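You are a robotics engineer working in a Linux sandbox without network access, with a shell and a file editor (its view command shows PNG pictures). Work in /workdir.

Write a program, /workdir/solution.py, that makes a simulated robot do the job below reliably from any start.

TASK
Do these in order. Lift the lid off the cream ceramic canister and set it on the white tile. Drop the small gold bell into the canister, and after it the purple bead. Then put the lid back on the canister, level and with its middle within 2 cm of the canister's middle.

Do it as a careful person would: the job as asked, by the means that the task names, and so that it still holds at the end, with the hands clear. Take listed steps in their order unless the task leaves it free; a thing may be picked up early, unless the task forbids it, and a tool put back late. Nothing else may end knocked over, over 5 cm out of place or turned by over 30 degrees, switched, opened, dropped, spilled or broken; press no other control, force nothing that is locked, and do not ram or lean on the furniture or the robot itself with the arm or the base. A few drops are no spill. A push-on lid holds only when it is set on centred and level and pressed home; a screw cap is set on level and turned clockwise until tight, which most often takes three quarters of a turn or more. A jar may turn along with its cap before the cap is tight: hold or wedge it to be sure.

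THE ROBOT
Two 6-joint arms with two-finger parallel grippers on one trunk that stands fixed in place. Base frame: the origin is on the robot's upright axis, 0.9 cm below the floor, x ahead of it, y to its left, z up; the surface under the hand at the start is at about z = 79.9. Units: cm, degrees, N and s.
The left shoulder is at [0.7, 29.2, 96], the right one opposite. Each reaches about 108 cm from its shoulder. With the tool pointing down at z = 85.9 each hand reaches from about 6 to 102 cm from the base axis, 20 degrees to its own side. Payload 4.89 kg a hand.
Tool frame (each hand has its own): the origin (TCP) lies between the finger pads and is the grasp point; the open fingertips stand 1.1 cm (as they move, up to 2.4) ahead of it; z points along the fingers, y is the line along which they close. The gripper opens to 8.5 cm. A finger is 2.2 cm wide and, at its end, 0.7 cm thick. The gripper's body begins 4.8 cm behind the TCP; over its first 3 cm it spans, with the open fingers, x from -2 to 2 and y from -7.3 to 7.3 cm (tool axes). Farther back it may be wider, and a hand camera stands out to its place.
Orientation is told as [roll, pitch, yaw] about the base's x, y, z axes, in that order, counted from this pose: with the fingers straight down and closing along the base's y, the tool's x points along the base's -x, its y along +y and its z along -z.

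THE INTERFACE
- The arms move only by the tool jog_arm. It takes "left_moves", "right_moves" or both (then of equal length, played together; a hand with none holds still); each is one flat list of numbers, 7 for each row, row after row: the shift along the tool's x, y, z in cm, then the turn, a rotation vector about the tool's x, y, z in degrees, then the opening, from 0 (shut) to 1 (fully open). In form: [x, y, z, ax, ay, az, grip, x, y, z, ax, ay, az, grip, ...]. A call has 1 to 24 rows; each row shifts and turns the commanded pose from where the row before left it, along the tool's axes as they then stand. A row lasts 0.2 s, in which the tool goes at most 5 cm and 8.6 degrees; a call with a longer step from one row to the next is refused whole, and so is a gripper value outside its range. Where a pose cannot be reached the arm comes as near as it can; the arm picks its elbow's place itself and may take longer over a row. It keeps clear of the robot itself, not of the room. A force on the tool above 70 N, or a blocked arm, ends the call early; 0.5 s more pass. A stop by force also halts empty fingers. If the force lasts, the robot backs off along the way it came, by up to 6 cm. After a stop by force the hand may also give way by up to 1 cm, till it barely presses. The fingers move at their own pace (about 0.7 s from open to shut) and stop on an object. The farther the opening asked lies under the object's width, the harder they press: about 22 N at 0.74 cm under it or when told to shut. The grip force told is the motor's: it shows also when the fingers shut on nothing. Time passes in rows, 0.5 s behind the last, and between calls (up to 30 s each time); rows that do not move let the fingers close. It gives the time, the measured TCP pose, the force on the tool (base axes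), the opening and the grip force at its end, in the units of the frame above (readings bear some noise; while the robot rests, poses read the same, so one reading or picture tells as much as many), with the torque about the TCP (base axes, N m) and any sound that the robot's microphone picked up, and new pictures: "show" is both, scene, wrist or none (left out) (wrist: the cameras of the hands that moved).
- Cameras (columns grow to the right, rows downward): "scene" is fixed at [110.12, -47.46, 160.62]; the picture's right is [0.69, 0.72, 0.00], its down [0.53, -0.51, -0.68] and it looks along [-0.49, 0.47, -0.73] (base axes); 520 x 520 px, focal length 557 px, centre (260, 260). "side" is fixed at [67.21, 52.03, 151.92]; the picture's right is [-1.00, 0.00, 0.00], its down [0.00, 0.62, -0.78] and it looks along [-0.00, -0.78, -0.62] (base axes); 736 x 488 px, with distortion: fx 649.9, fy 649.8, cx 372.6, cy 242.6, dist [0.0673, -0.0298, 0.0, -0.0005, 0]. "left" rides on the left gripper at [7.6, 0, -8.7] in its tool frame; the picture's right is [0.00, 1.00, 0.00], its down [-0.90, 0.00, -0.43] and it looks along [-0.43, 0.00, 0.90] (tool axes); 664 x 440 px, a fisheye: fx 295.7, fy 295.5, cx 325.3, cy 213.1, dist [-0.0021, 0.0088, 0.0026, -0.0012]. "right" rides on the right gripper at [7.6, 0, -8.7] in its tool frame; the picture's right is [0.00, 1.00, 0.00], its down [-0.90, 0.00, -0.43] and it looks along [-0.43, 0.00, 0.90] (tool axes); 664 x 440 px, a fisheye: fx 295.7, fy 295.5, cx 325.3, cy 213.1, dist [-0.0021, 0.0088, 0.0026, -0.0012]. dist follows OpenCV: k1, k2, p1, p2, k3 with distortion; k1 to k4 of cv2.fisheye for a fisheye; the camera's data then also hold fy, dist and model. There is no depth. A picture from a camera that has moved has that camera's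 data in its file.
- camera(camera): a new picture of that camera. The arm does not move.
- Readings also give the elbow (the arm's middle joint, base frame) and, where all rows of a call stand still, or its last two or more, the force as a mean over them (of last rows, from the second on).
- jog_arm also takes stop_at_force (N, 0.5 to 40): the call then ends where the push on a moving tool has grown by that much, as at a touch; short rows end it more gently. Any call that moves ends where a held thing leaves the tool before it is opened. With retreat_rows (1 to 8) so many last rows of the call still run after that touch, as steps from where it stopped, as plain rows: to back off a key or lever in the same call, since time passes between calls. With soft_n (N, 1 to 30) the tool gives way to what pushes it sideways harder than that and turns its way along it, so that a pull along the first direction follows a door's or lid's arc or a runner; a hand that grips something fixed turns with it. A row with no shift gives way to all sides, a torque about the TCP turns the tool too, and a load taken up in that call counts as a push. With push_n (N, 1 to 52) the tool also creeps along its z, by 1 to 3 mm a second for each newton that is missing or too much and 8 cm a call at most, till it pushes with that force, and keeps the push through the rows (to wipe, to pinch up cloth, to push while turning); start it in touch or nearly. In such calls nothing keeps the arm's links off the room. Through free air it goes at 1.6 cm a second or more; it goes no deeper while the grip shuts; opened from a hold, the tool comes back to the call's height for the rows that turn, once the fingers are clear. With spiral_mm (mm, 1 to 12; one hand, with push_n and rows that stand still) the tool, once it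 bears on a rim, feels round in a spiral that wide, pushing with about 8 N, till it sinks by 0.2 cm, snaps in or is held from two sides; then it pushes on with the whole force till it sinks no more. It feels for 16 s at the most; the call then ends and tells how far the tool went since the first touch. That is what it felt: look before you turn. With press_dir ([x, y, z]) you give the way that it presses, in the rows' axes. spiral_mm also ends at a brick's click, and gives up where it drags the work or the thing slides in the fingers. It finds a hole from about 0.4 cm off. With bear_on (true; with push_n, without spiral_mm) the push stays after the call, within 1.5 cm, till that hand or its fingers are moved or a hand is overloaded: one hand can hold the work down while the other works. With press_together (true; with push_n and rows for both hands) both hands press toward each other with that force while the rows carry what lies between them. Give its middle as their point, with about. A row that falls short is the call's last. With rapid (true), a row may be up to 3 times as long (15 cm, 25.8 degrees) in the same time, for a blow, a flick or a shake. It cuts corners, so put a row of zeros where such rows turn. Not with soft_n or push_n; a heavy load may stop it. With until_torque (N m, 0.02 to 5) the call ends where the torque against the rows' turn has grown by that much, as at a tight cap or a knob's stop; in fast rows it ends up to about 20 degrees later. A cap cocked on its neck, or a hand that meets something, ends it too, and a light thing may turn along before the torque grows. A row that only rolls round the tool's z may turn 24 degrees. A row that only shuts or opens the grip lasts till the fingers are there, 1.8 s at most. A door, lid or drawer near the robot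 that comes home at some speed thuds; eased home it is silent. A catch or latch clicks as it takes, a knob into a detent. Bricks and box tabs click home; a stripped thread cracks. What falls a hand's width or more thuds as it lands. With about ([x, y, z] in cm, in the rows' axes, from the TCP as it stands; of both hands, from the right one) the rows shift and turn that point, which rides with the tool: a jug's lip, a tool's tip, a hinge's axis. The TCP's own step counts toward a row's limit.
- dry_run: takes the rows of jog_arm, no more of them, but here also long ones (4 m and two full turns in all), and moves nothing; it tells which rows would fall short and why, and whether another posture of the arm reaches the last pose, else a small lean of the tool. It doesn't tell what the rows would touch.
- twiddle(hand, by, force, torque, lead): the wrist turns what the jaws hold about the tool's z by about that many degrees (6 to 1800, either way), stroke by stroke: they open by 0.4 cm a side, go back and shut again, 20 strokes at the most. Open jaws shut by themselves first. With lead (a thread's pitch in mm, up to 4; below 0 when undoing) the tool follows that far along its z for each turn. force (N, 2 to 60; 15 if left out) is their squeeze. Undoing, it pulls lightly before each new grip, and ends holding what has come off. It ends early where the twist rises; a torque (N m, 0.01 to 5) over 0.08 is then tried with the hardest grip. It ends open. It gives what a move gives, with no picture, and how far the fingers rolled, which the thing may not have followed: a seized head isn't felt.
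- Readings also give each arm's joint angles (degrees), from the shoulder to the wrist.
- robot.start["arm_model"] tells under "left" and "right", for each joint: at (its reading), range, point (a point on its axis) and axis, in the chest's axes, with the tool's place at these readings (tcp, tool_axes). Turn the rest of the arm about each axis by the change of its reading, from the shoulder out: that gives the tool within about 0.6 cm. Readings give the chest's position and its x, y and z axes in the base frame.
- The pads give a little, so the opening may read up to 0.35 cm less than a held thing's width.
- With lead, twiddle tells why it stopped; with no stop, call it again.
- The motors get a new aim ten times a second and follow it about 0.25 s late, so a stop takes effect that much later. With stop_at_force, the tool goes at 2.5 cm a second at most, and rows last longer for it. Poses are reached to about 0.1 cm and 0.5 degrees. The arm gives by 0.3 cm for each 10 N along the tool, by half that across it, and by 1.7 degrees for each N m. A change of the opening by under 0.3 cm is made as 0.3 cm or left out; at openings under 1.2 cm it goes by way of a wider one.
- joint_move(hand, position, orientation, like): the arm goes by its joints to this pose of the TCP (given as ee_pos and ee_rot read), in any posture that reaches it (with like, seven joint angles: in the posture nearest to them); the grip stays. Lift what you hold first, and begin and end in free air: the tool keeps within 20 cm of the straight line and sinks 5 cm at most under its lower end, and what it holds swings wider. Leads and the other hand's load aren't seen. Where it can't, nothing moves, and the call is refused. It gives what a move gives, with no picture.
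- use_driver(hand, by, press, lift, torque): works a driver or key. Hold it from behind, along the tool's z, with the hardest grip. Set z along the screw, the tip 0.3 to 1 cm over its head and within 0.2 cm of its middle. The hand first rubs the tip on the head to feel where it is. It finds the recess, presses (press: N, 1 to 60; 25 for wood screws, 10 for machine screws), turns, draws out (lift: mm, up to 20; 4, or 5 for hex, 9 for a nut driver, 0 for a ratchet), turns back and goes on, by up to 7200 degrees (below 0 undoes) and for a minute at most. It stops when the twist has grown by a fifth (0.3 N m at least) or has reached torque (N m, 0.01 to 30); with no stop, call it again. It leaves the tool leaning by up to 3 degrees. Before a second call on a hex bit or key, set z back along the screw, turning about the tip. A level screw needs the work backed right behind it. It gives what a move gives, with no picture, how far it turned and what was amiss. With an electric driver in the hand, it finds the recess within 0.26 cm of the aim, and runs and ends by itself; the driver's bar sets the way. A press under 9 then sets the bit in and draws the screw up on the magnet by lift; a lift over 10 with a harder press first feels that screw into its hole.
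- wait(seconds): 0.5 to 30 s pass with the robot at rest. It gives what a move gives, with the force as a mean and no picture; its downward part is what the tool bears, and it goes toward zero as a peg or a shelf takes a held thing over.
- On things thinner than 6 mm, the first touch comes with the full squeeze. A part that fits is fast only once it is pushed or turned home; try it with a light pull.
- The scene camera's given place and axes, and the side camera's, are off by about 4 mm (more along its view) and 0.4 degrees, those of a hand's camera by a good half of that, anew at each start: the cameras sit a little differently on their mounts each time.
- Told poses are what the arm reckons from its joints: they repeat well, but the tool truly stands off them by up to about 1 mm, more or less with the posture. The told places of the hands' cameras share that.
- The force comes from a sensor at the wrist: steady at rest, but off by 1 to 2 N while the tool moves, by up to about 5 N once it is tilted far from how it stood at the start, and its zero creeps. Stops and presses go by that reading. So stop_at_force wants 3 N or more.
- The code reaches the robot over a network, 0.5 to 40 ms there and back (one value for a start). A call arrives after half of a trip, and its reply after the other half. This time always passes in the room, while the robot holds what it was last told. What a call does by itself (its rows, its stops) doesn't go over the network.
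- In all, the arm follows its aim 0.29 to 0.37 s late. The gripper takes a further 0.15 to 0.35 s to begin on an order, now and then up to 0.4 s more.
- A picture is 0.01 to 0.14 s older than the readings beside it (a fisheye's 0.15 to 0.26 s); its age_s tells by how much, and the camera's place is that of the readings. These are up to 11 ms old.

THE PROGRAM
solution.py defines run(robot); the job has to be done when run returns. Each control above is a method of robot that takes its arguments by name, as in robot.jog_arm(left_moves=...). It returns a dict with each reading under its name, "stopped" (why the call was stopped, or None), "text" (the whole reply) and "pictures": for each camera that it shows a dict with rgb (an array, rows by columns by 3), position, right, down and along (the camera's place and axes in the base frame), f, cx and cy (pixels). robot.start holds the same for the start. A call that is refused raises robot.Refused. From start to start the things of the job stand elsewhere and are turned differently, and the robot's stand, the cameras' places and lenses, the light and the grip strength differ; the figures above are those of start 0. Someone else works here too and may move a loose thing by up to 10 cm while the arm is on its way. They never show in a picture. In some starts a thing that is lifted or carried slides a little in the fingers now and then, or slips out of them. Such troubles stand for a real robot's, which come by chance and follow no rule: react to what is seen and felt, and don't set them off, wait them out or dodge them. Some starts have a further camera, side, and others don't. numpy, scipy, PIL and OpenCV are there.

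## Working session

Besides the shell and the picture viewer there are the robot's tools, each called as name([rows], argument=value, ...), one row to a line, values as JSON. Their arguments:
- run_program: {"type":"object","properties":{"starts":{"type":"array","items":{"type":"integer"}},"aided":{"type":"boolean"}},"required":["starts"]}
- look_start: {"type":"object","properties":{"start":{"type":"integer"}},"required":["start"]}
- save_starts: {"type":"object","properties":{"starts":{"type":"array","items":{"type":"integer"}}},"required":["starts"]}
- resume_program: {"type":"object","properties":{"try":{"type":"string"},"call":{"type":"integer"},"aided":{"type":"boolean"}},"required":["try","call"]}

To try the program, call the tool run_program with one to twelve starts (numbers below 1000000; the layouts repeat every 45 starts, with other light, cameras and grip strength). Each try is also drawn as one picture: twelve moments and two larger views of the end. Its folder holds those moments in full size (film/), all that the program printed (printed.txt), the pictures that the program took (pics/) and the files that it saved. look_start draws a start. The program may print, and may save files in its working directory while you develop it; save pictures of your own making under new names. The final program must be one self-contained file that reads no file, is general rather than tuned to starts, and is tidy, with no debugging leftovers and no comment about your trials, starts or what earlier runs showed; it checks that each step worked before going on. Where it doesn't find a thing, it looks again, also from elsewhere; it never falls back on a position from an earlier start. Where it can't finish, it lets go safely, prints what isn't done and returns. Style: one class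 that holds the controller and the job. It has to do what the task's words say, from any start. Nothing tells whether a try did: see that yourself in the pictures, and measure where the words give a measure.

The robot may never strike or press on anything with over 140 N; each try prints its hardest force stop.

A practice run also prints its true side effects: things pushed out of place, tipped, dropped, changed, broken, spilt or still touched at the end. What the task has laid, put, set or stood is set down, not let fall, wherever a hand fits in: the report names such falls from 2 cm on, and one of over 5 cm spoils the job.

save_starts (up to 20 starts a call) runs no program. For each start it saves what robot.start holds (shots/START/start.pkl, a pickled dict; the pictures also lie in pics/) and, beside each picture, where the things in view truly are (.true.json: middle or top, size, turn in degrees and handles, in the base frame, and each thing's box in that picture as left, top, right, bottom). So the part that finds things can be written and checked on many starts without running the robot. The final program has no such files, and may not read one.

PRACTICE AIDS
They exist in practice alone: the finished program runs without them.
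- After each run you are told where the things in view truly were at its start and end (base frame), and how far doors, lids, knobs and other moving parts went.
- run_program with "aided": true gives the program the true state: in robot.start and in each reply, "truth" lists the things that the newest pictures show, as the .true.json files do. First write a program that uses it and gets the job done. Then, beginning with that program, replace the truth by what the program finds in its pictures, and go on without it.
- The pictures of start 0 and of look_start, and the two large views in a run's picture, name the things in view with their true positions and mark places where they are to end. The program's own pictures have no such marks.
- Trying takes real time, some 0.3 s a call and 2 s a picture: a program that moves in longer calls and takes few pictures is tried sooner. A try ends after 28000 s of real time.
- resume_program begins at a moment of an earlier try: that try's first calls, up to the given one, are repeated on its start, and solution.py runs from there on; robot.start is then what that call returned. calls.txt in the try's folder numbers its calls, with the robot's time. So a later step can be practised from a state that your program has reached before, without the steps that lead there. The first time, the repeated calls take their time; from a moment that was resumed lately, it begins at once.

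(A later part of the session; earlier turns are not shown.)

View /workdir/runs/012_start25/film.png

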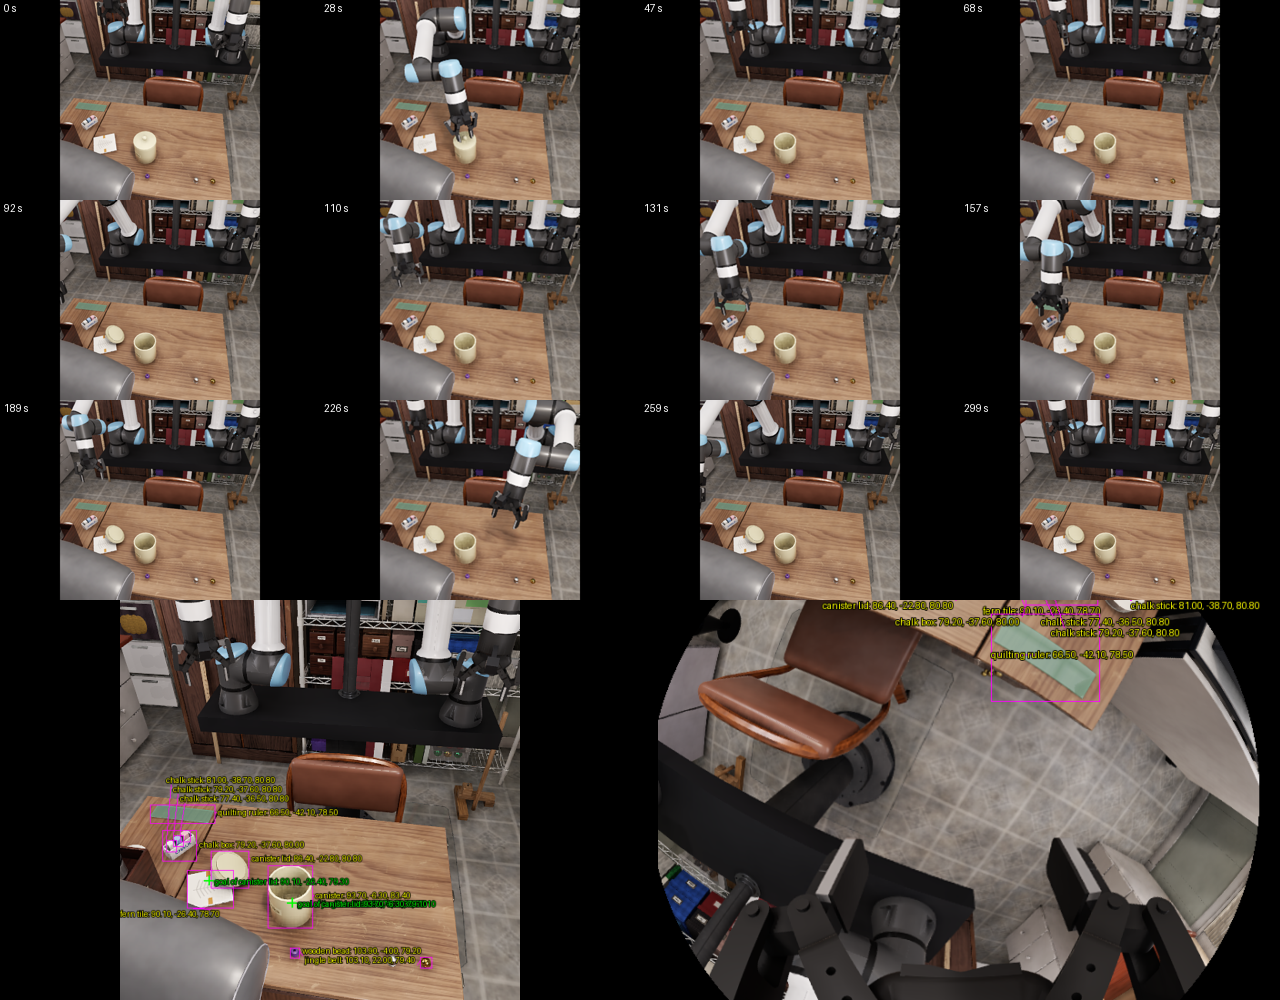

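```bash
cd /workdir && cmp solution.py dev/job.py && echo same; ls runs/012_start25 runs/012_start25/film; cat runs/012_start25/printed.txt; for s in 21 22 24; do echo == $s; ls runs/012_start$s/pics | grep png | tr '\n' ' '; echo; cat runs/012_start$s/printed.txt; done; cat dev/show.py
```

```text
same
runs/012_start25:
calls.txt
film
film.png
pics
printed.txt
solution.py

runs/012_start25/film:
00_0s.png
01_28s.png
02_47s.png
03_68s.png
04_92s.png
05_110s.png
06_131s.png
07_157s.png
08_189s.png
09_226s.png
10_259s.png
11_299s.png
Trying to set the lid on the tile: the lid is not in the fingers.
Trying to set the lid on the tile: the lid is never where it seemed to be.
Trying to set the lid on the tile: the lid is never where it seemed to be.
Trying to set the lid on the tile: the lid is never where it seemed to be.
Trying to set the lid on the tile: the lid is never where it seemed to be.
Trying to set the lid on the tile: the lid is never where it seemed to be.
Not done: set the lid on the tile; drop the bell in; drop the bead in; put the lid back on.
== 21
000_left.png 000_right.png 000_scene.png 000_side.png 005_left.png 009_left.png 012_left.png 027_left.png 038_left.png 039_scene.png 041_right.png 043_left.png 044_side.png 048_left.png 051_left.png 056_left.png 076_left.png 077_scene.png 079_right.png 081_left.png 082_side.png 086_left.png 091_left.png 103_left.png 106_left.png 114_left.png 115_scene.png 117_right.png 119_left.png 120_side.png 123_left.png 128_left.png 140_left.png 143_left.png 151_left.png 154_left.png 158_left.png 161_left.png 173_left.png 177_left.png 187_left.png 
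Trying to drop the bell in: the bell is not in the fingers.
The job is done.
== 22
000_left.png 000_right.png 000_scene.png 000_side.png 005_left.png 009_left.png 012_left.png 027_left.png 038_left.png 039_scene.png 041_right.png 043_left.png 044_side.png 048_left.png 053_left.png 065_left.png 069_left.png 077_left.png 078_scene.png 080_right.png 082_left.png 083_side.png 087_left.png 092_left.png 104_left.png 107_left.png 115_left.png 119_left.png 122_left.png 126_left.png 138_left.png 142_left.png 152_left.png 
The job is done.
== 24
000_left.png 000_right.png 000_scene.png 000_side.png 005_left.png 009_left.png 013_left.png 027_left.png 038_left.png 039_scene.png 041_right.png 043_left.png 044_side.png 048_left.png 053_left.png 065_left.png 069_left.png 077_left.png 078_scene.png 080_right.png 082_left.png 083_side.png 087_left.png 092_left.png 104_left.png 107_left.png 115_left.png 118_left.png 122_left.png 125_left.png 137_left.png 142_left.png 152_left.png 
The job is done.
from ds import *
import sys
ims=[];lab=[]
for a in sys.argv[1:]:
    run,ns=a.split(':');ns=[int(x) for x in ns.split(',')]
    for J,n,cam,p,T in frames('/workdir/runs/'+run):
        if n in ns: ims.append(cv2.resize(bgr(p['rgb']),(531,352)));lab.append('%s %d %s'%(run,n,cam))
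        if n>max(ns): break
cv2.imwrite('m1.png',mont(ims,3,lab))
```

```bash
cd /workdir && sed -n 1,600p solution.py
```

```text
"""Open the canister, drop in the bell and then the bead, and close it again.

Lengths are in cm and angles in degrees, in the base frame unless said otherwise.
A pose is [x, y, z, heading, tilt]: the TCP, the compass direction of the side that
bears the hand camera, and how far the fingers lean that way. The jaws always close
along a level line. Leaning outward adds reach and lets the camera look straight down.
"""
from contextlib import suppress
from itertools import product

import cv2
import numpy as np
from scipy import ndimage, signal
from scipy.optimize import least_squares
from scipy.spatial.transform import Rotation

HANDS = ("left", "right")
UP = np.array([0.0, 0.0, 1.0, 0.0, 0.0])

# The things. The lid's heights count from its foot, the plug that sits in the rim.
RIM_RADIUS, RIM_HEIGHT, WALL = 4.6, 10.0, 0.45
LID_RADIUS, LID_PLUG, LID_EDGE, LID_DOME = 4.65, 0.5, 1.4, 2.0
KNOB_RADIUS, KNOB_MIDDLE = 1.1, 3.05
DOME_SLOPE = 0.5            # what fingers that close on the knob must rise to clear the dome
TILE_HALF, TILE_HEIGHT = 5.0, 0.6
BALL_RADIUS = 0.95
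BALL_MIDDLE = {"bell": 0.95, "bead": 0.8}
LID_FOOT = {"tile": TILE_HEIGHT, "canister": RIM_HEIGHT - LID_PLUG}
HELD_WIDTH = {"lid": (1.2, 2.7), "bell": (0.8, 2.4), "bead": (0.8, 2.4), "canister": (0.15, 1.3)}
CLUTTER_HEIGHT = 17.0       # allowed for whatever else stands about
CLUTTER_FROM = 66.0         # nearer than this x the arms pass high over everything

# The hand.
FULL_WIDTH, PAD_HALF, PAD_LENGTH, PAD_THICKNESS = 8.5, 1.1, 3.75, 0.75
PAD_BEVEL = 0.12
PAD_GAP = 0.12              # left under the fingertips when they close
CAMERA_PLACE = np.array([7.6, 0.0, -8.7])
KNOB_OPENING, WALL_OPENING, BALL_OPENINGS = 4.2, 2.6, (3.9, 3.0)
OVER_RIM, OVER_LID, OVER_ALL = 15.0, 18.5, 22.0     # the TCP's height when passing over them
LAST_LOOK = 3.0             # how far over its pinch the hand stops for a last look at a ball

# The space in front of the robot that is searched.
AREA_MIDDLE, AREA_HALF = (80.0, 0.0), (35.0, 55.0)
TABLE_HEIGHTS = np.arange(76.0, 83.1, 1.0)

# The least evidence that one close picture has to give for a thing.
SEEN = {"canister": 0.45, "lid": 0.5, "tile": 0.5, "bell": 0.35, "bead": 0.35}
EASY_PICK, HARD_PICK = 4.5, 14.0    # the most that a roomy and a tight way to a ball cost
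ATTEMPTS = 6


class CanisterJob:
    """Controller and job. A step that goes wrong raises RuntimeError and is tried anew."""

    def __init__(self, robot):
        self.robot = robot
        self.reading = robot.start
        self.arms = {hand: self.measure_arm(hand) for hand in HANDS}
        self.opening = {hand: FULL_WIDTH for hand in HANDS}
        self.mount_error = {hand: np.zeros(3) for hand in HANDS}
        self.cameras = list(robot.start["pictures"])
        self.table = TABLE_HEIGHTS.max()        # height of the table top, until it is measured
        self.at = {}                            # where each thing was last seen (x, y)
        self.lid_foot = LID_FOOT["canister"]    # above the table
        self.tile_yaw = 0.0
        self.trinkets = []                      # small things that the fingers must miss
        self.clutter = None                     # map of the distance to big things
        self.not_at = []                        # (name, place) where a close look was in vain
        self.tried_pinches = []                 # poses that are not to be repeated
        self.canister_moves = []                # (from, to) while the canister is set aside
        self.way_out = {}                       # per hand: the pose in free air it came down from
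        self.held = {}                          # per hand: (name, pinch pose, pose in free air)
        self.lifted = set()                     # what has been in the fingers

    # ------------------------------------------------------------------ geometry

    @staticmethod
    def direction(heading):
        """Level unit vectors (x, y, 0)."""
        angle = np.radians(heading)
        return np.stack([np.cos(angle), np.sin(angle), 0 * angle], -1)

    def axes(self, pose):
        """The tool's axes as matrix columns; works on arrays of poses too."""
        ahead, tilt = self.direction(pose[..., 3]), np.radians(pose[..., 4])
        cos, sin = np.cos(tilt)[..., None], np.sin(tilt)[..., None]
        x, z = cos * ahead + sin * UP[:3], sin * ahead - cos * UP[:3]
        return np.stack([x, np.cross(z, x), z], -1)

    @staticmethod
    def fingertip(width):
        """How far the fingertips stand ahead of the TCP: they swing on a linkage."""
        return np.sqrt(5.715 ** 2 - (width / 2 - 0.55) ** 2) - 3.27

    def hand_blocks(self, width):
        """The gripper as tapered blocks: two faces (x0, x1, y0, y1, z) each, in tool axes."""
        y, z = width / 2, self.fingertip(width)
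        pad = (-PAD_HALF, PAD_HALF, y, y + PAD_THICKNESS)
        half = np.array([
            [(*pad, z), (*pad, z - PAD_LENGTH)],
            [(-0.8, 0.8, y + 0.7, y + 1.4, z - 0.3), (-1.4, 1.4, y + 0.2, y + 3.1, z - 4.6)],
            [(-2.0, 2.0, y + 0.1, y + 3.1, z - 4.0), (-2.0, 2.0, 0.7, 6.9, -6.8)],
            [(-2.0, 2.0, 0.7, 6.9, -6.8), (-2.0, 2.0, 0.7, 6.0, -9.3)],
            [(-1.5, 1.5, 0.0, 3.0, -4.8), (-3.0, 3.0, 0.0, 3.0, -8.0)],
            [(-6.0, -3.0, 0.0, 2.2, -7.9), (-6.0, -3.0, 0.0, 2.2, -12.0)]])
        blocks = []
        for front, back in [*half, *(half * [1, 1, -1, -1, 1])]:
            a, b, c = np.mgrid[0:1:3j, 0:1:4j, 0:1:6j].reshape(3, -1)
            x0, x1, y0, y1, depth = (front + c[:, None] * (back - front)).T
            blocks.append(np.stack([x0 + a * (x1 - x0), y0 + b * (y1 - y0), depth], -1))
        return blocks

    def lowest_point(self, tilt, width):
        """How far the lowest corner of the fingers lies under the TCP."""
        tilt = np.radians(tilt)
        return self.fingertip(width) * np.cos(tilt) + PAD_HALF * abs(np.sin(tilt))

    def pinch_pose(self, place, ground, middle, heading, tilt):
        """The pose whose pads close on a ball with its middle that high over the ground."""
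        cos, sin = np.cos(np.radians(tilt)), np.sin(np.radians(tilt))
        rise = PAD_GAP + self.lowest_point(tilt, 2 * BALL_RADIUS) - middle
        across = -0.8 * sin
        ahead = (across + rise * sin) / cos
        x, y = place - ahead * self.direction(heading)[:2]
        return np.array([x, y, ground + middle + rise, heading, tilt])

    def knob_pose(self, place, foot, heading, tilt):
        """The pose that grips the knob of a lid whose foot is that high over the table."""
        dome = self.table + foot + LID_DOME
        return self.pinch_pose(place, dome, KNOB_MIDDLE - LID_DOME, heading, tilt)

    @staticmethod
    def shifted(pose, by):
        return pose + np.pad(by, (0, 5 - len(by)))

    @staticmethod
    def at_height(pose, z):
        return pose + (z - pose[2]) * UP

    # ------------------------------------------------------------------ arm model

    def measure_arm(self, hand):
        """The arm's base and link lengths, from the model that the robot gives."""
        model = self.robot.start["arm_model"][hand]
        point, axis = np.array(model["point"]), np.array(model["axis"])
        return {"base": point[0] + self.robot.start["chest position"],
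                "side": np.sign(point[0, 1]),
                "upper": np.linalg.norm(np.cross(point[3] - point[1], axis[1])),
                "fore": np.linalg.norm(np.cross(point[4] - point[3], axis[1])),
                "offset": abs((point[5] - point[0]) @ axis[1]),
                "wrist": abs((point[6] - point[5]) @ axis[5]),
                "hand": abs((model["tcp"] - point[5]) @ axis[6]),
                "roll": model["range"][6][1]}

    def posture(self, hand, poses):
        """Inverse kinematics: the arm's bearing, spare reach, spare roll and wrist joints."""
        arm, axes = self.arms[hand], self.axes(poses)
        knuckle = poses[..., :3] - arm["hand"] * axes[..., 2]
        dx, dy, _ = np.moveaxis(knuckle - arm["base"], -1, 0)
        bearing = np.arctan2(dy, dx) + arm["side"] * np.arcsin(arm["offset"] / np.hypot(dx, dy))
        leftward = np.stack([-np.sin(bearing), np.cos(bearing), 0 * bearing], -1)
        link = np.cross(axes[..., 2], leftward)
        link /= np.linalg.norm(link, axis=-1, keepdims=True)
        bend = knuckle - arm["wrist"] * link
        wrist = bend + arm["side"] * arm["offset"] * leftward
        roll = np.degrees(np.arccos(np.clip(-(link * axes[..., 0]).sum(-1), -1, 1)))
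        return {"bearing": np.degrees(bearing),
                "reach": arm["upper"] + arm["fore"] - np.linalg.norm(wrist - arm["base"], axis=-1),
                "roll": arm["roll"] - roll,
                "joints": np.stack([knuckle, (knuckle + bend) / 2, bend, (bend + wrist) / 2, wrist,
                                    wrist + 0.1 * (arm["base"] - wrist)], -2)}

    def reaches(self, hand, poses, spare=0.0):
        """Whether the arm gets to all these poses, with some cm of reach to spare."""
        posture = self.posture(hand, np.asarray(poses))
        return np.all(posture["reach"] > 0.3 + spare) and np.all(posture["roll"] > 1 + 3 * spare)

    def off_tile(self, place):
        """How far a place lies outside the tile's edge; below 0 on the tile."""
        sides = self.direction(self.tile_yaw + np.array([0, 90]))[:, :2]
        beyond = abs(sides @ (place - self.at["tile"])) - TILE_HALF
        return np.linalg.norm(np.maximum(beyond, 0)) + min(beyond.max(), 0)

    def obstacles(self, target=None):
        """What a hand that goes for the target must miss, as upright tubes:
        (x, y, radius, half of the wall, top). A radius of 0 makes a solid post."""
        tubes = [(*self.at["canister"], RIM_RADIUS - WALL / 2, WALL / 2 + 0.1, RIM_HEIGHT)]
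        if target != "lid":
            knob_top = self.lid_foot + KNOB_MIDDLE + KNOB_RADIUS
            tubes.append((*self.at["lid"], 0, LID_RADIUS, self.lid_foot + LID_DOME))
            tubes.append((*self.at["lid"], 0, KNOB_RADIUS, knob_top))
        if target in BALL_MIDDLE:
            tubes += [(*place, 0, BALL_RADIUS, 2.2) for place in self.trinkets
                      if np.linalg.norm(place - self.at[target]) > 1.5]
            if self.off_tile(self.at[target]) > 0:
                corners = TILE_HALF * self.direction(self.tile_yaw + np.arange(45, 360, 90))[:, :2]
                tubes.append((*self.at["tile"], 0, TILE_HALF, TILE_HEIGHT))
                tubes += [(*corner, 0, 1.8, TILE_HEIGHT) for corner in self.at["tile"] + corners]
        return np.array(tubes) + [0, 0, 0, 0, self.table]

    def body(self, hand, poses, width):
        """Wrist, camera and gripper at these poses as balls: their middles and radii."""
        poses = np.atleast_2d(poses)
        bulk = [(8.2, 0, -10.0, 2.3), (5.0, 0, -11.5, 1.5)]
        bulk += [(0, 0, z, 4.2) for z in (-10.5, -13.5, -16.5, -19.5)]
        balls = np.vstack([bulk, np.pad(np.vstack(self.hand_blocks(width)), ((0, 0), (0, 1)))])
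        points = poses[:, None, :3] + balls[:, :3] @ self.axes(poses).transpose(0, 2, 1)
        joints = self.posture(hand, poses)["joints"]
        return (np.concatenate([joints, points], 1),
                np.concatenate([np.full(joints.shape[1], 6.0), balls[:, 3]]))

    @staticmethod
    def gap(aside, over):
        """The distance of a point that far beside and over an upright body; below 0 inside."""
        return np.where((aside > 0) & (over > 0), np.hypot(aside, over), np.maximum(aside, over))

    def clearance(self, hand, poses, width, tubes):
        """The least distance from the tubes and, but for the fingers, from the table."""
        points, radii = self.body(hand, poses, width)
        least = (points[..., 2] - radii - self.table)[:, radii > 0].min()
        for x, y, radius, wall, top in tubes:
            aside = abs(np.hypot(points[..., 0] - x, points[..., 1] - y) - radius) - wall
            least = min(least, (self.gap(aside, points[..., 2] - top) - radii).min())
        return least

    def in_sight(self, pinch):
        """Whether the canister leaves the hand camera's view of the ball free, just over it."""
        camera = pinch[:3] + self.axes(pinch) @ CAMERA_PLACE + LAST_LOOK * UP[:3]
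        sight = np.linspace(camera, [*pinch[:2], self.table + BALL_RADIUS], 20)
        aside = np.linalg.norm(sight[:, :2] - self.at["canister"], axis=1) - RIM_RADIUS
        return self.gap(aside, sight[:, 2] - self.table - RIM_HEIGHT).min() > 0.6

    def crowding(self, hand, poses, width):
        """How many cm the arm lacks of a good distance from the big things that stand about."""
        points, radii = self.body(hand, poses, width)
        cells = np.moveaxis(points[..., :2] - AREA_MIDDLE + AREA_HALF, -1, 0)
        aside = ndimage.map_coordinates(self.clutter, cells, order=1, mode="nearest")
        gap = self.gap(aside, points[..., 2] - self.table - CLUTTER_HEIGHT)
        return max(0.0, (0.5 + 1.25 * radii - gap).max())

    # ------------------------------------------------------------------ motion

    def tool_frame(self, hand):
        turn = Rotation.from_euler("xyz", self.reading[hand + "_ee_rot"], degrees=True)
        return np.array(self.reading[hand + "_ee_pos"]), turn.as_matrix() * [-1, 1, -1]

    def pose(self, hand):
        position, axes = self.tool_frame(hand)
        return np.array([*position, np.degrees(np.arctan2(axes[0, 1], -axes[1, 1])),
                         np.degrees(np.arctan2(axes[2, 0], -axes[2, 2]))])

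    def width(self, hand):
        return self.reading[hand + "_width"]

    def path(self, hand, corners, step):
        """The poses along straight lines, turning the way that the wrist's range allows."""
        corners = np.array(corners)
        bearing = self.posture(hand, corners)["bearing"]
        corners[:, 3] = bearing + (corners[:, 3] - bearing) % 360
        poses = []
        for a, b in zip(corners, corners[1:]):
            count = max(np.linalg.norm((b - a)[:3]) / step, np.linalg.norm((b - a)[3:]) / 7.5, 1)
            poses.extend(np.linspace(a, b, int(np.ceil(count)) + 1)[1:])
        return np.array(poses)

    def move(self, hand, *corners, step=3.0, **options):
        """Go along straight lines through the poses; False if the arm was stopped on the way."""
        position, axes = self.tool_frame(hand)
        rows = []
        for pose in self.path(hand, [self.pose(hand), *corners], step):
            turn = Rotation.from_matrix(axes.T @ self.axes(pose)).as_rotvec(degrees=True)
            rows.append([*(pose[:3] - position) @ axes, *turn, self.opening[hand] / FULL_WIDTH])
            position, axes = pose[:3], self.axes(pose)
        for first in range(0, len(rows), 24):
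            moves = {hand + "_moves": np.ravel(rows[first:first + 24]).tolist()}
            self.reading = self.robot.jog_arm(**moves, **options)
            if self.reading["stopped"]:
                return False
        return True

    def go(self, hand, *corners, **options):
        """A move that has to arrive, with whatever the hand holds."""
< truncated lines 283-322 >
...p_at_force=force + 2):
            self.move(hand, pose - below * UP, step=0.1, stop_at_force=force)
        self.check_hold(hand)
        if "force" not in (self.reading["stopped"] or ""):
            raise RuntimeError("nothing was felt where a touch was due")
        return self.pose(hand)[2] - pose[2]

    def rest_pose(self, hand, like):
        """Upright beside the work, with the wrist rolled about as in the given pose."""
        rest = np.array([50.0, 34.0 * self.arms[hand]["side"], self.table + 33.0, 0.0, 0.0])
        roll = np.clip((like[3] - self.posture(hand, like)["bearing"]) % 360, 15, 345)
        rest[3] = self.posture(hand, rest)["bearing"] + roll
        return rest

    def park(self, hand):
        rest = self.rest_pose(hand, self.pose(hand))
        if np.linalg.norm((rest - self.pose(hand))[:3]) > 2.0:
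            self.go(hand, rest, step=4.5)

    def travel(self, hand, goal):
        """Cross free air to a pose over the work, with the other arm out of the way."""
        self.park(HANDS[1 - HANDS.index(hand)])
        here = self.pose(hand)
        for route in ([goal],
                      [np.r_[here[:3], goal[3:]], goal],
                      [np.r_[goal[:3], here[3:]], goal],
                      [self.rest_pose(hand, here), self.rest_pose(hand, goal), goal]):
            poses = self.path(hand, [here, *route], 3.0)
            if (self.reaches(hand, poses)
                    and self.clearance(hand, poses, self.width(hand), self.obstacles()) > 1.0):
                return self.go(hand, *route, step=2.5 if hand in self.held else 4.0)
        raise RuntimeError(f"the {hand} arm has no free way")

    def withdraw(self, hand):
        """Go back up the way the hand came down."""
        if hand in self.way_out:
            self.go(hand, self.way_out[hand], step=2.0)
            del self.way_out[hand]

    # ------------------------------------------------------------------ cameras

    @staticmethod
    def project(picture, points):
        """The pixels (column, row) at which the points show."""
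        offset = points - picture["position"]
        x, y, z = (offset @ picture[axis] for axis in ("right", "down", "along"))
        if picture.get("model") == "fisheye":
            aside = np.maximum(np.hypot(x, y), 1e-9)
            angle = np.minimum(np.arctan2(aside, z), 1.5)
            scale = angle * np.polyval([*picture["dist"][::-1], 1], angle ** 2) / aside
            u, v = x * scale, y * scale
        else:
            k1, k2, p1, p2, k3 = picture.get("dist", np.zeros(5))
            a, b = np.clip([x, y] / np.maximum(z, 1e-3), -3, 3)
            r2 = np.minimum(a * a + b * b, 1.0)
            scale = np.polyval([k3, k2, k1, 1], r2)
            u = a * scale + 2 * p1 * a * b + p2 * (r2 + 2 * a * a)
            v = b * scale + 2 * p2 * a * b + p1 * (r2 + 2 * b * b)
        return np.stack([picture["cx"] + picture["f"] * u,
                         picture["cy"] + picture.get("fy", picture["f"]) * v], -1)

    def sample(self, picture, layer, points):
        """The values of a layer of the picture at a two-dimensional array of points."""
        pixels = self.project(picture, points).astype(np.float32)
        return cv2.remap(layer, pixels, None, cv2.INTER_LINEAR, borderMode=cv2.BORDER_REPLICATE)

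    def calibrate(self, hand, picture):
        """Find how far the hand camera sits off its told place, by the fingers' outline."""
        position, axes = self.tool_frame(hand)
        y, z = self.width(hand) / 2, self.fingertip(self.width(hand))
        near, outer = PAD_HALF - PAD_BEVEL, y + PAD_THICKNESS
        outline = np.array([(near, outer, z - 0.9), (near, outer, z), (near, y, z),
                            (-PAD_HALF, y, z), (-PAD_HALF, y, z - PAD_LENGTH)])
        points, normals = [], []
        for side in (1, -1):
            corners = position + (outline * [1, side, 1]) @ axes.T
            for a, b in zip(corners, corners[1:]):
                normal = side * np.cross(a - picture["position"], b - a)
                points.extend(np.linspace(a, b, 12)[2:-2])
                normals.extend([0.05 * normal / np.linalg.norm(normal)] * 8)
        points, normals = np.array(points), np.array(normals)
        red = picture["rgb"][..., 0].astype(np.float32)
        error = np.zeros(3)
        for spacing, blur in ((0.1, 1.5), (0.02, 0.8)):
            trials = error + spacing * np.mgrid[-9:10, -9:10, -9:10].reshape(3, -1).T
            edge = points - (trials @ axes.T)[:, None]
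            layer = cv2.GaussianBlur(red, (0, 0), blur)
            contrast = (self.sample(picture, layer, edge + normals)
                        - self.sample(picture, layer, edge - normals))
            merit = np.tanh(contrast / 60).mean(1) - 0.05 * (trials ** 2).sum(1)
            error = trials[merit.argmax()]
        self.mount_error[hand] = error

    def prepare(self, camera, picture):
        """The picture with its camera's true place and a mask of what the hand leaves clear."""
        picture = dict(picture, rgb=picture["rgb"].astype(np.float32))
        clear = np.zeros(picture["rgb"].shape[:2], np.float32)
        clear[2:-2, 2:-2] = 1
        if picture.get("model") == "fisheye":
            rows, columns = np.indices(clear.shape)
            clear *= np.hypot(columns - picture["cx"], rows - picture["cy"]) < 1.12 * picture["f"]
        if camera in HANDS:
            position, axes = self.tool_frame(camera)
            picture["position"] = picture["position"] + axes @ self.mount_error[camera]
            for block in self.hand_blocks(self.width(camera)):
                pixels = self.project(picture, position + block @ axes.T)
                cv2.fillConvexPoly(clear, cv2.convexHull(pixels.round().astype(np.int32)), 0)
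        picture["clear"] = cv2.erode(clear, np.ones((5, 5)))
        return picture

    def look(self, camera):
        """A new picture. A hand first comes to rest, since its pictures lag behind its readings."""
        if camera in HANDS:
            self.reading = self.robot.wait(seconds=0.5)
            self.check_hold(camera)
        return self.prepare(camera, self.robot.camera(camera=camera)["pictures"][camera])

    def look_around(self):
        return [self.look(camera) for camera in self.cameras]

    def overlook(self, place, height, hand=None):
        """A picture from right above a place, or from as near to it as a hand gets."""
        hand = hand or self.nearer_hand(place)
        homeward = self.arms[hand]["base"][:2] - place
        for share, (_, *lean) in product(np.arange(0, 0.5, 0.02), self.leans(hand, place, 22.5)):
            pose = np.array([*(place + share * homeward), self.table + height, *lean])
            pose = self.shifted(pose, -(self.axes(pose) @ CAMERA_PLACE)[:2])
            if pose[4] <= 45 and self.reaches(hand, pose, 1.0):
                self.open_wide(hand)
                self.travel(hand, pose)
                return self.look(hand)
        raise RuntimeError(f"the {hand} arm gets to no viewpoint")

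    # ------------------------------------------------------------------ finding things

    @staticmethod
    def plane(middle, half, z, cell):
        """A level grid of points."""
        x, y = (np.arange(-h, h + cell / 2, cell) + m
                for m, h in zip(middle, np.broadcast_to(half, 2)))
        return np.stack(np.meshgrid(x, y, [z], indexing="ij"), -1)[:, :, 0]

    @staticmethod
    def ring_mean(layer, inner, outer, cell):
        """For each cell: the layer's mean between two circles around it."""
        count = int(outer / cell) + 1
        radius = cell * np.hypot(*np.mgrid[-count:count + 1, -count:count + 1])
        kernel = ((radius >= inner) & (radius <= outer)).astype(np.float32)
        return cv2.filter2D(layer, -1, kernel / kernel.sum())

    @staticmethod
    def logs(rgb):
        """Red, green and blue on a scale on which a tint doesn't depend on the light."""
        return np.moveaxis(np.log(rgb + 12), -1, 0)

    @staticmethod
    def shades(rgb):
        """Paleness, which tells glaze from wood, and creaminess, which tells lid from tile."""
        red, green, blue = np.moveaxis(rgb, -1, 0)
        return green + blue - 0.5 * red, 3 * green - red - blue

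    def outline_height(self, name):
        """The height of the edge or the middle by which a thing is found."""
        heights = {"canister": RIM_HEIGHT, "lid": self.lid_foot + LID_EDGE, "tile": TILE_HEIGHT}
        return self.table + {**heights, **BALL_MIDDLE}[name]

    def outline_evidence(self, name, view, clear, cell, credit):
        """For each turn and cell: how much of the thing's bright outline shows around it.
        Where the picture is burnt out to white, the lid's outline counts by the given credit."""
        def slope(shade):
            steps = np.array(np.gradient(cv2.GaussianBlur(shade, (0, 0), 1)))
            return steps * clear / np.sqrt((steps ** 2).sum(0) + 5.0 ** 2)

        def match(slopes, outside, credit=0.0):
            kernel = np.array(np.gradient(np.clip(0.5 - outside / cell, 0, 1)), np.float32)
            kernel /= np.hypot(*kernel).sum()
            in_view, unsure = (cv2.filter2D(part, -1, np.hypot(*kernel)) for part in (clear, burnt))
            seen = sum(map(cv2.filter2D, slopes, (-1, -1), kernel))
            return (seen + credit * unsure) / np.maximum(in_view, 0.65)

        pale, cream = map(slope, self.shades(view))
        burnt = (view.min(-1) > 240) * (clear - np.maximum(np.hypot(*pale), np.hypot(*cream)))
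        count = int(1.5 * TILE_HALF / cell)
        x, y = cell * np.mgrid[-count:count + 1, -count:count + 1]
        if name == "tile":
            squares = [np.maximum(abs(x * c + y * s), abs(y * c - x * s))
                       for c, s, _ in self.direction(np.arange(0, 90, 5))]
            return np.array([match(pale, square - TILE_HALF) for square in squares])
        radius = np.hypot(x, y)
        hollow = -match(pale, radius - RIM_RADIUS + WALL + cell)
        if name == "canister":
            return np.minimum(match(pale, radius - RIM_RADIUS), hollow + 0.3)[None]
        edge = np.maximum(*(match(shade, radius - LID_RADIUS, credit) for shade in (pale, cream)))
        return (edge - np.maximum(hollow, 0))[None]

    def ball_evidence(self, name, view, clear, cell):
        """For each cell: how well a patch of the ball's colour and size lies on light ground."""
        red, green, blue = self.logs(cv2.GaussianBlur(view, (0, 0), 0.08 / cell))
        ground = (clear > 0) & (red - blue > 0.15)
        if not ground.any():
            return 0 * clear
        if name == "bead":
            purple = blue - green
            colour = np.minimum(purple - 0.5 * np.median(purple[ground]) - 0.2, 2.5 * (red - green))
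        else:
            yellow = green - blue - abs(red - green - 0.1)
            colour = np.minimum(yellow - np.median(yellow[ground]) - 0.08,
                                np.median(blue[ground]) - blue)
        colour = np.clip(colour / 0.2, 0, 1) * clear
        dark = (green < np.median(green[ground]) - 0.8) * clear
        return (self.ring_mean(colour, 0, BALL_RADIUS, cell)
                - self.ring_mean(np.maximum(1.5 * colour, 0.8 * dark), 1.5, 2.2, cell))

    def top_view(self, picture, grid):
        """The picture laid onto a level grid, and where on it nothing is known to hide it."""
        return (self.sample(picture, picture["rgb"], grid),
                np.floor(self.sample(picture, picture["clear"], grid) + 0.01))

    def evidence(self, name, picture, grid, credit=0.0):
        """Maps, up to 1, of how much the picture speaks for the thing at the grid's points."""
        view, clear = self.top_view(picture, grid)
        cell = grid[1, 0, 0] - grid[0, 0, 0]
        if name in BALL_MIDDLE:
            return self.ball_evidence(name, view, clear, cell)[None]
        return self.outline_evidence(name, view, cv2.erode(clear, np.ones((3, 3))), cell, credit)

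    def spot(self, name, pictures, z):
        """The place in the whole area on which the pictures agree best, and their evidence."""
        grid = self.plane(AREA_MIDDLE, AREA_HALF, z, 0.25)
        slack = cv2.getStructuringElement(cv2.MORPH_ELLIPSE, (7, 7))
        maps = [cv2.dilate(self.evidence(name, picture, grid).max(0), slack)
                for picture in pictures]
        total = cv2.GaussianBlur((np.maximum(maps, 0) ** 3).sum(0), (0, 0), 1.5)
        for other, place in self.not_at:
            if other == name:
                total[np.linalg.norm(grid[..., :2] - place, axis=-1) < 2.0] *= 0.3
        best = np.unravel_index(total.argmax(), total.shape)
        return grid[best][:2], total[best]

    def spot_near(self, name, picture, place, within, z):
        """The best place within some cm of a given one, its evidence and the thing's turn."""
        grid = self.plane(place, within + 8.0, z, 0.1 if name in BALL_MIDDLE else 0.2)
        maps = self.evidence(name, picture, grid, credit=0.7)
        maps *= np.linalg.norm(grid[..., :2] - place, axis=-1) <= within
        turn, *best = np.unravel_index(maps.argmax(), maps.shape)
        return grid[tuple(best)][:2], maps.max(), 90.0 * turn / len(maps)

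    def fit_circle(self, picture, place, z, radius):
        """The middle (x, y, z) of a level round edge; its size in the picture gives the z."""
        spokes = self.direction(np.arange(0, 360, 3))
        radii = radius + np.arange(-0.7, 0.7, 0.02)
        points = np.array([*place, z]) + spokes[:, None] * radii[:, None]
        view, clear = self.top_view(picture, points)
        shades = self.shades(cv2.GaussianBlur(view, (0, 0), sigmaX=3, sigmaY=0.6))
        fall = -np.gradient(shades, axis=2).min(0)
        usable = clear.all(1) & (fall.max(1) > 1.0)
        edge = points[np.arange(len(spokes)), fall.argmax(1), :2][usable]
        if len(edge) < 24:
            return np.array([*place, z])
        x, y, size = least_squares(
            lambda c: np.r_[np.linalg.norm(edge - c[:2], axis=1) - c[2], 0.3 * (c[2] - radius)],
            [*place, radius], loss="cauchy", f_scale=0.06).x
        return picture["position"] + ([x, y, z] - picture["position"]) * radius / size

    def note(self, name, place):
        """Keep a thing's place. The lid's also tells where the canister is, or what bears it."""
        self.at[name] = place
        if name == "lid" and self.lid_foot == LID_FOOT["canister"]:
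            self.at["canister"] = place
        elif name == "lid":
            self.lid_foot = TILE_HEIGHT * (self.off_tile(place) < 0)

    def see(self, name, picture, within=12.0):
        """Note where a close picture shows the thing. Gives how far that is from where it was
        thought to be; infinity if it doesn't show."""
        z = self.outline_height(name)
        place, evidence, turn = self.spot_near(name, picture, self.at[name], within, z)
        if evidence < SEEN[name]:
            return np.inf
```

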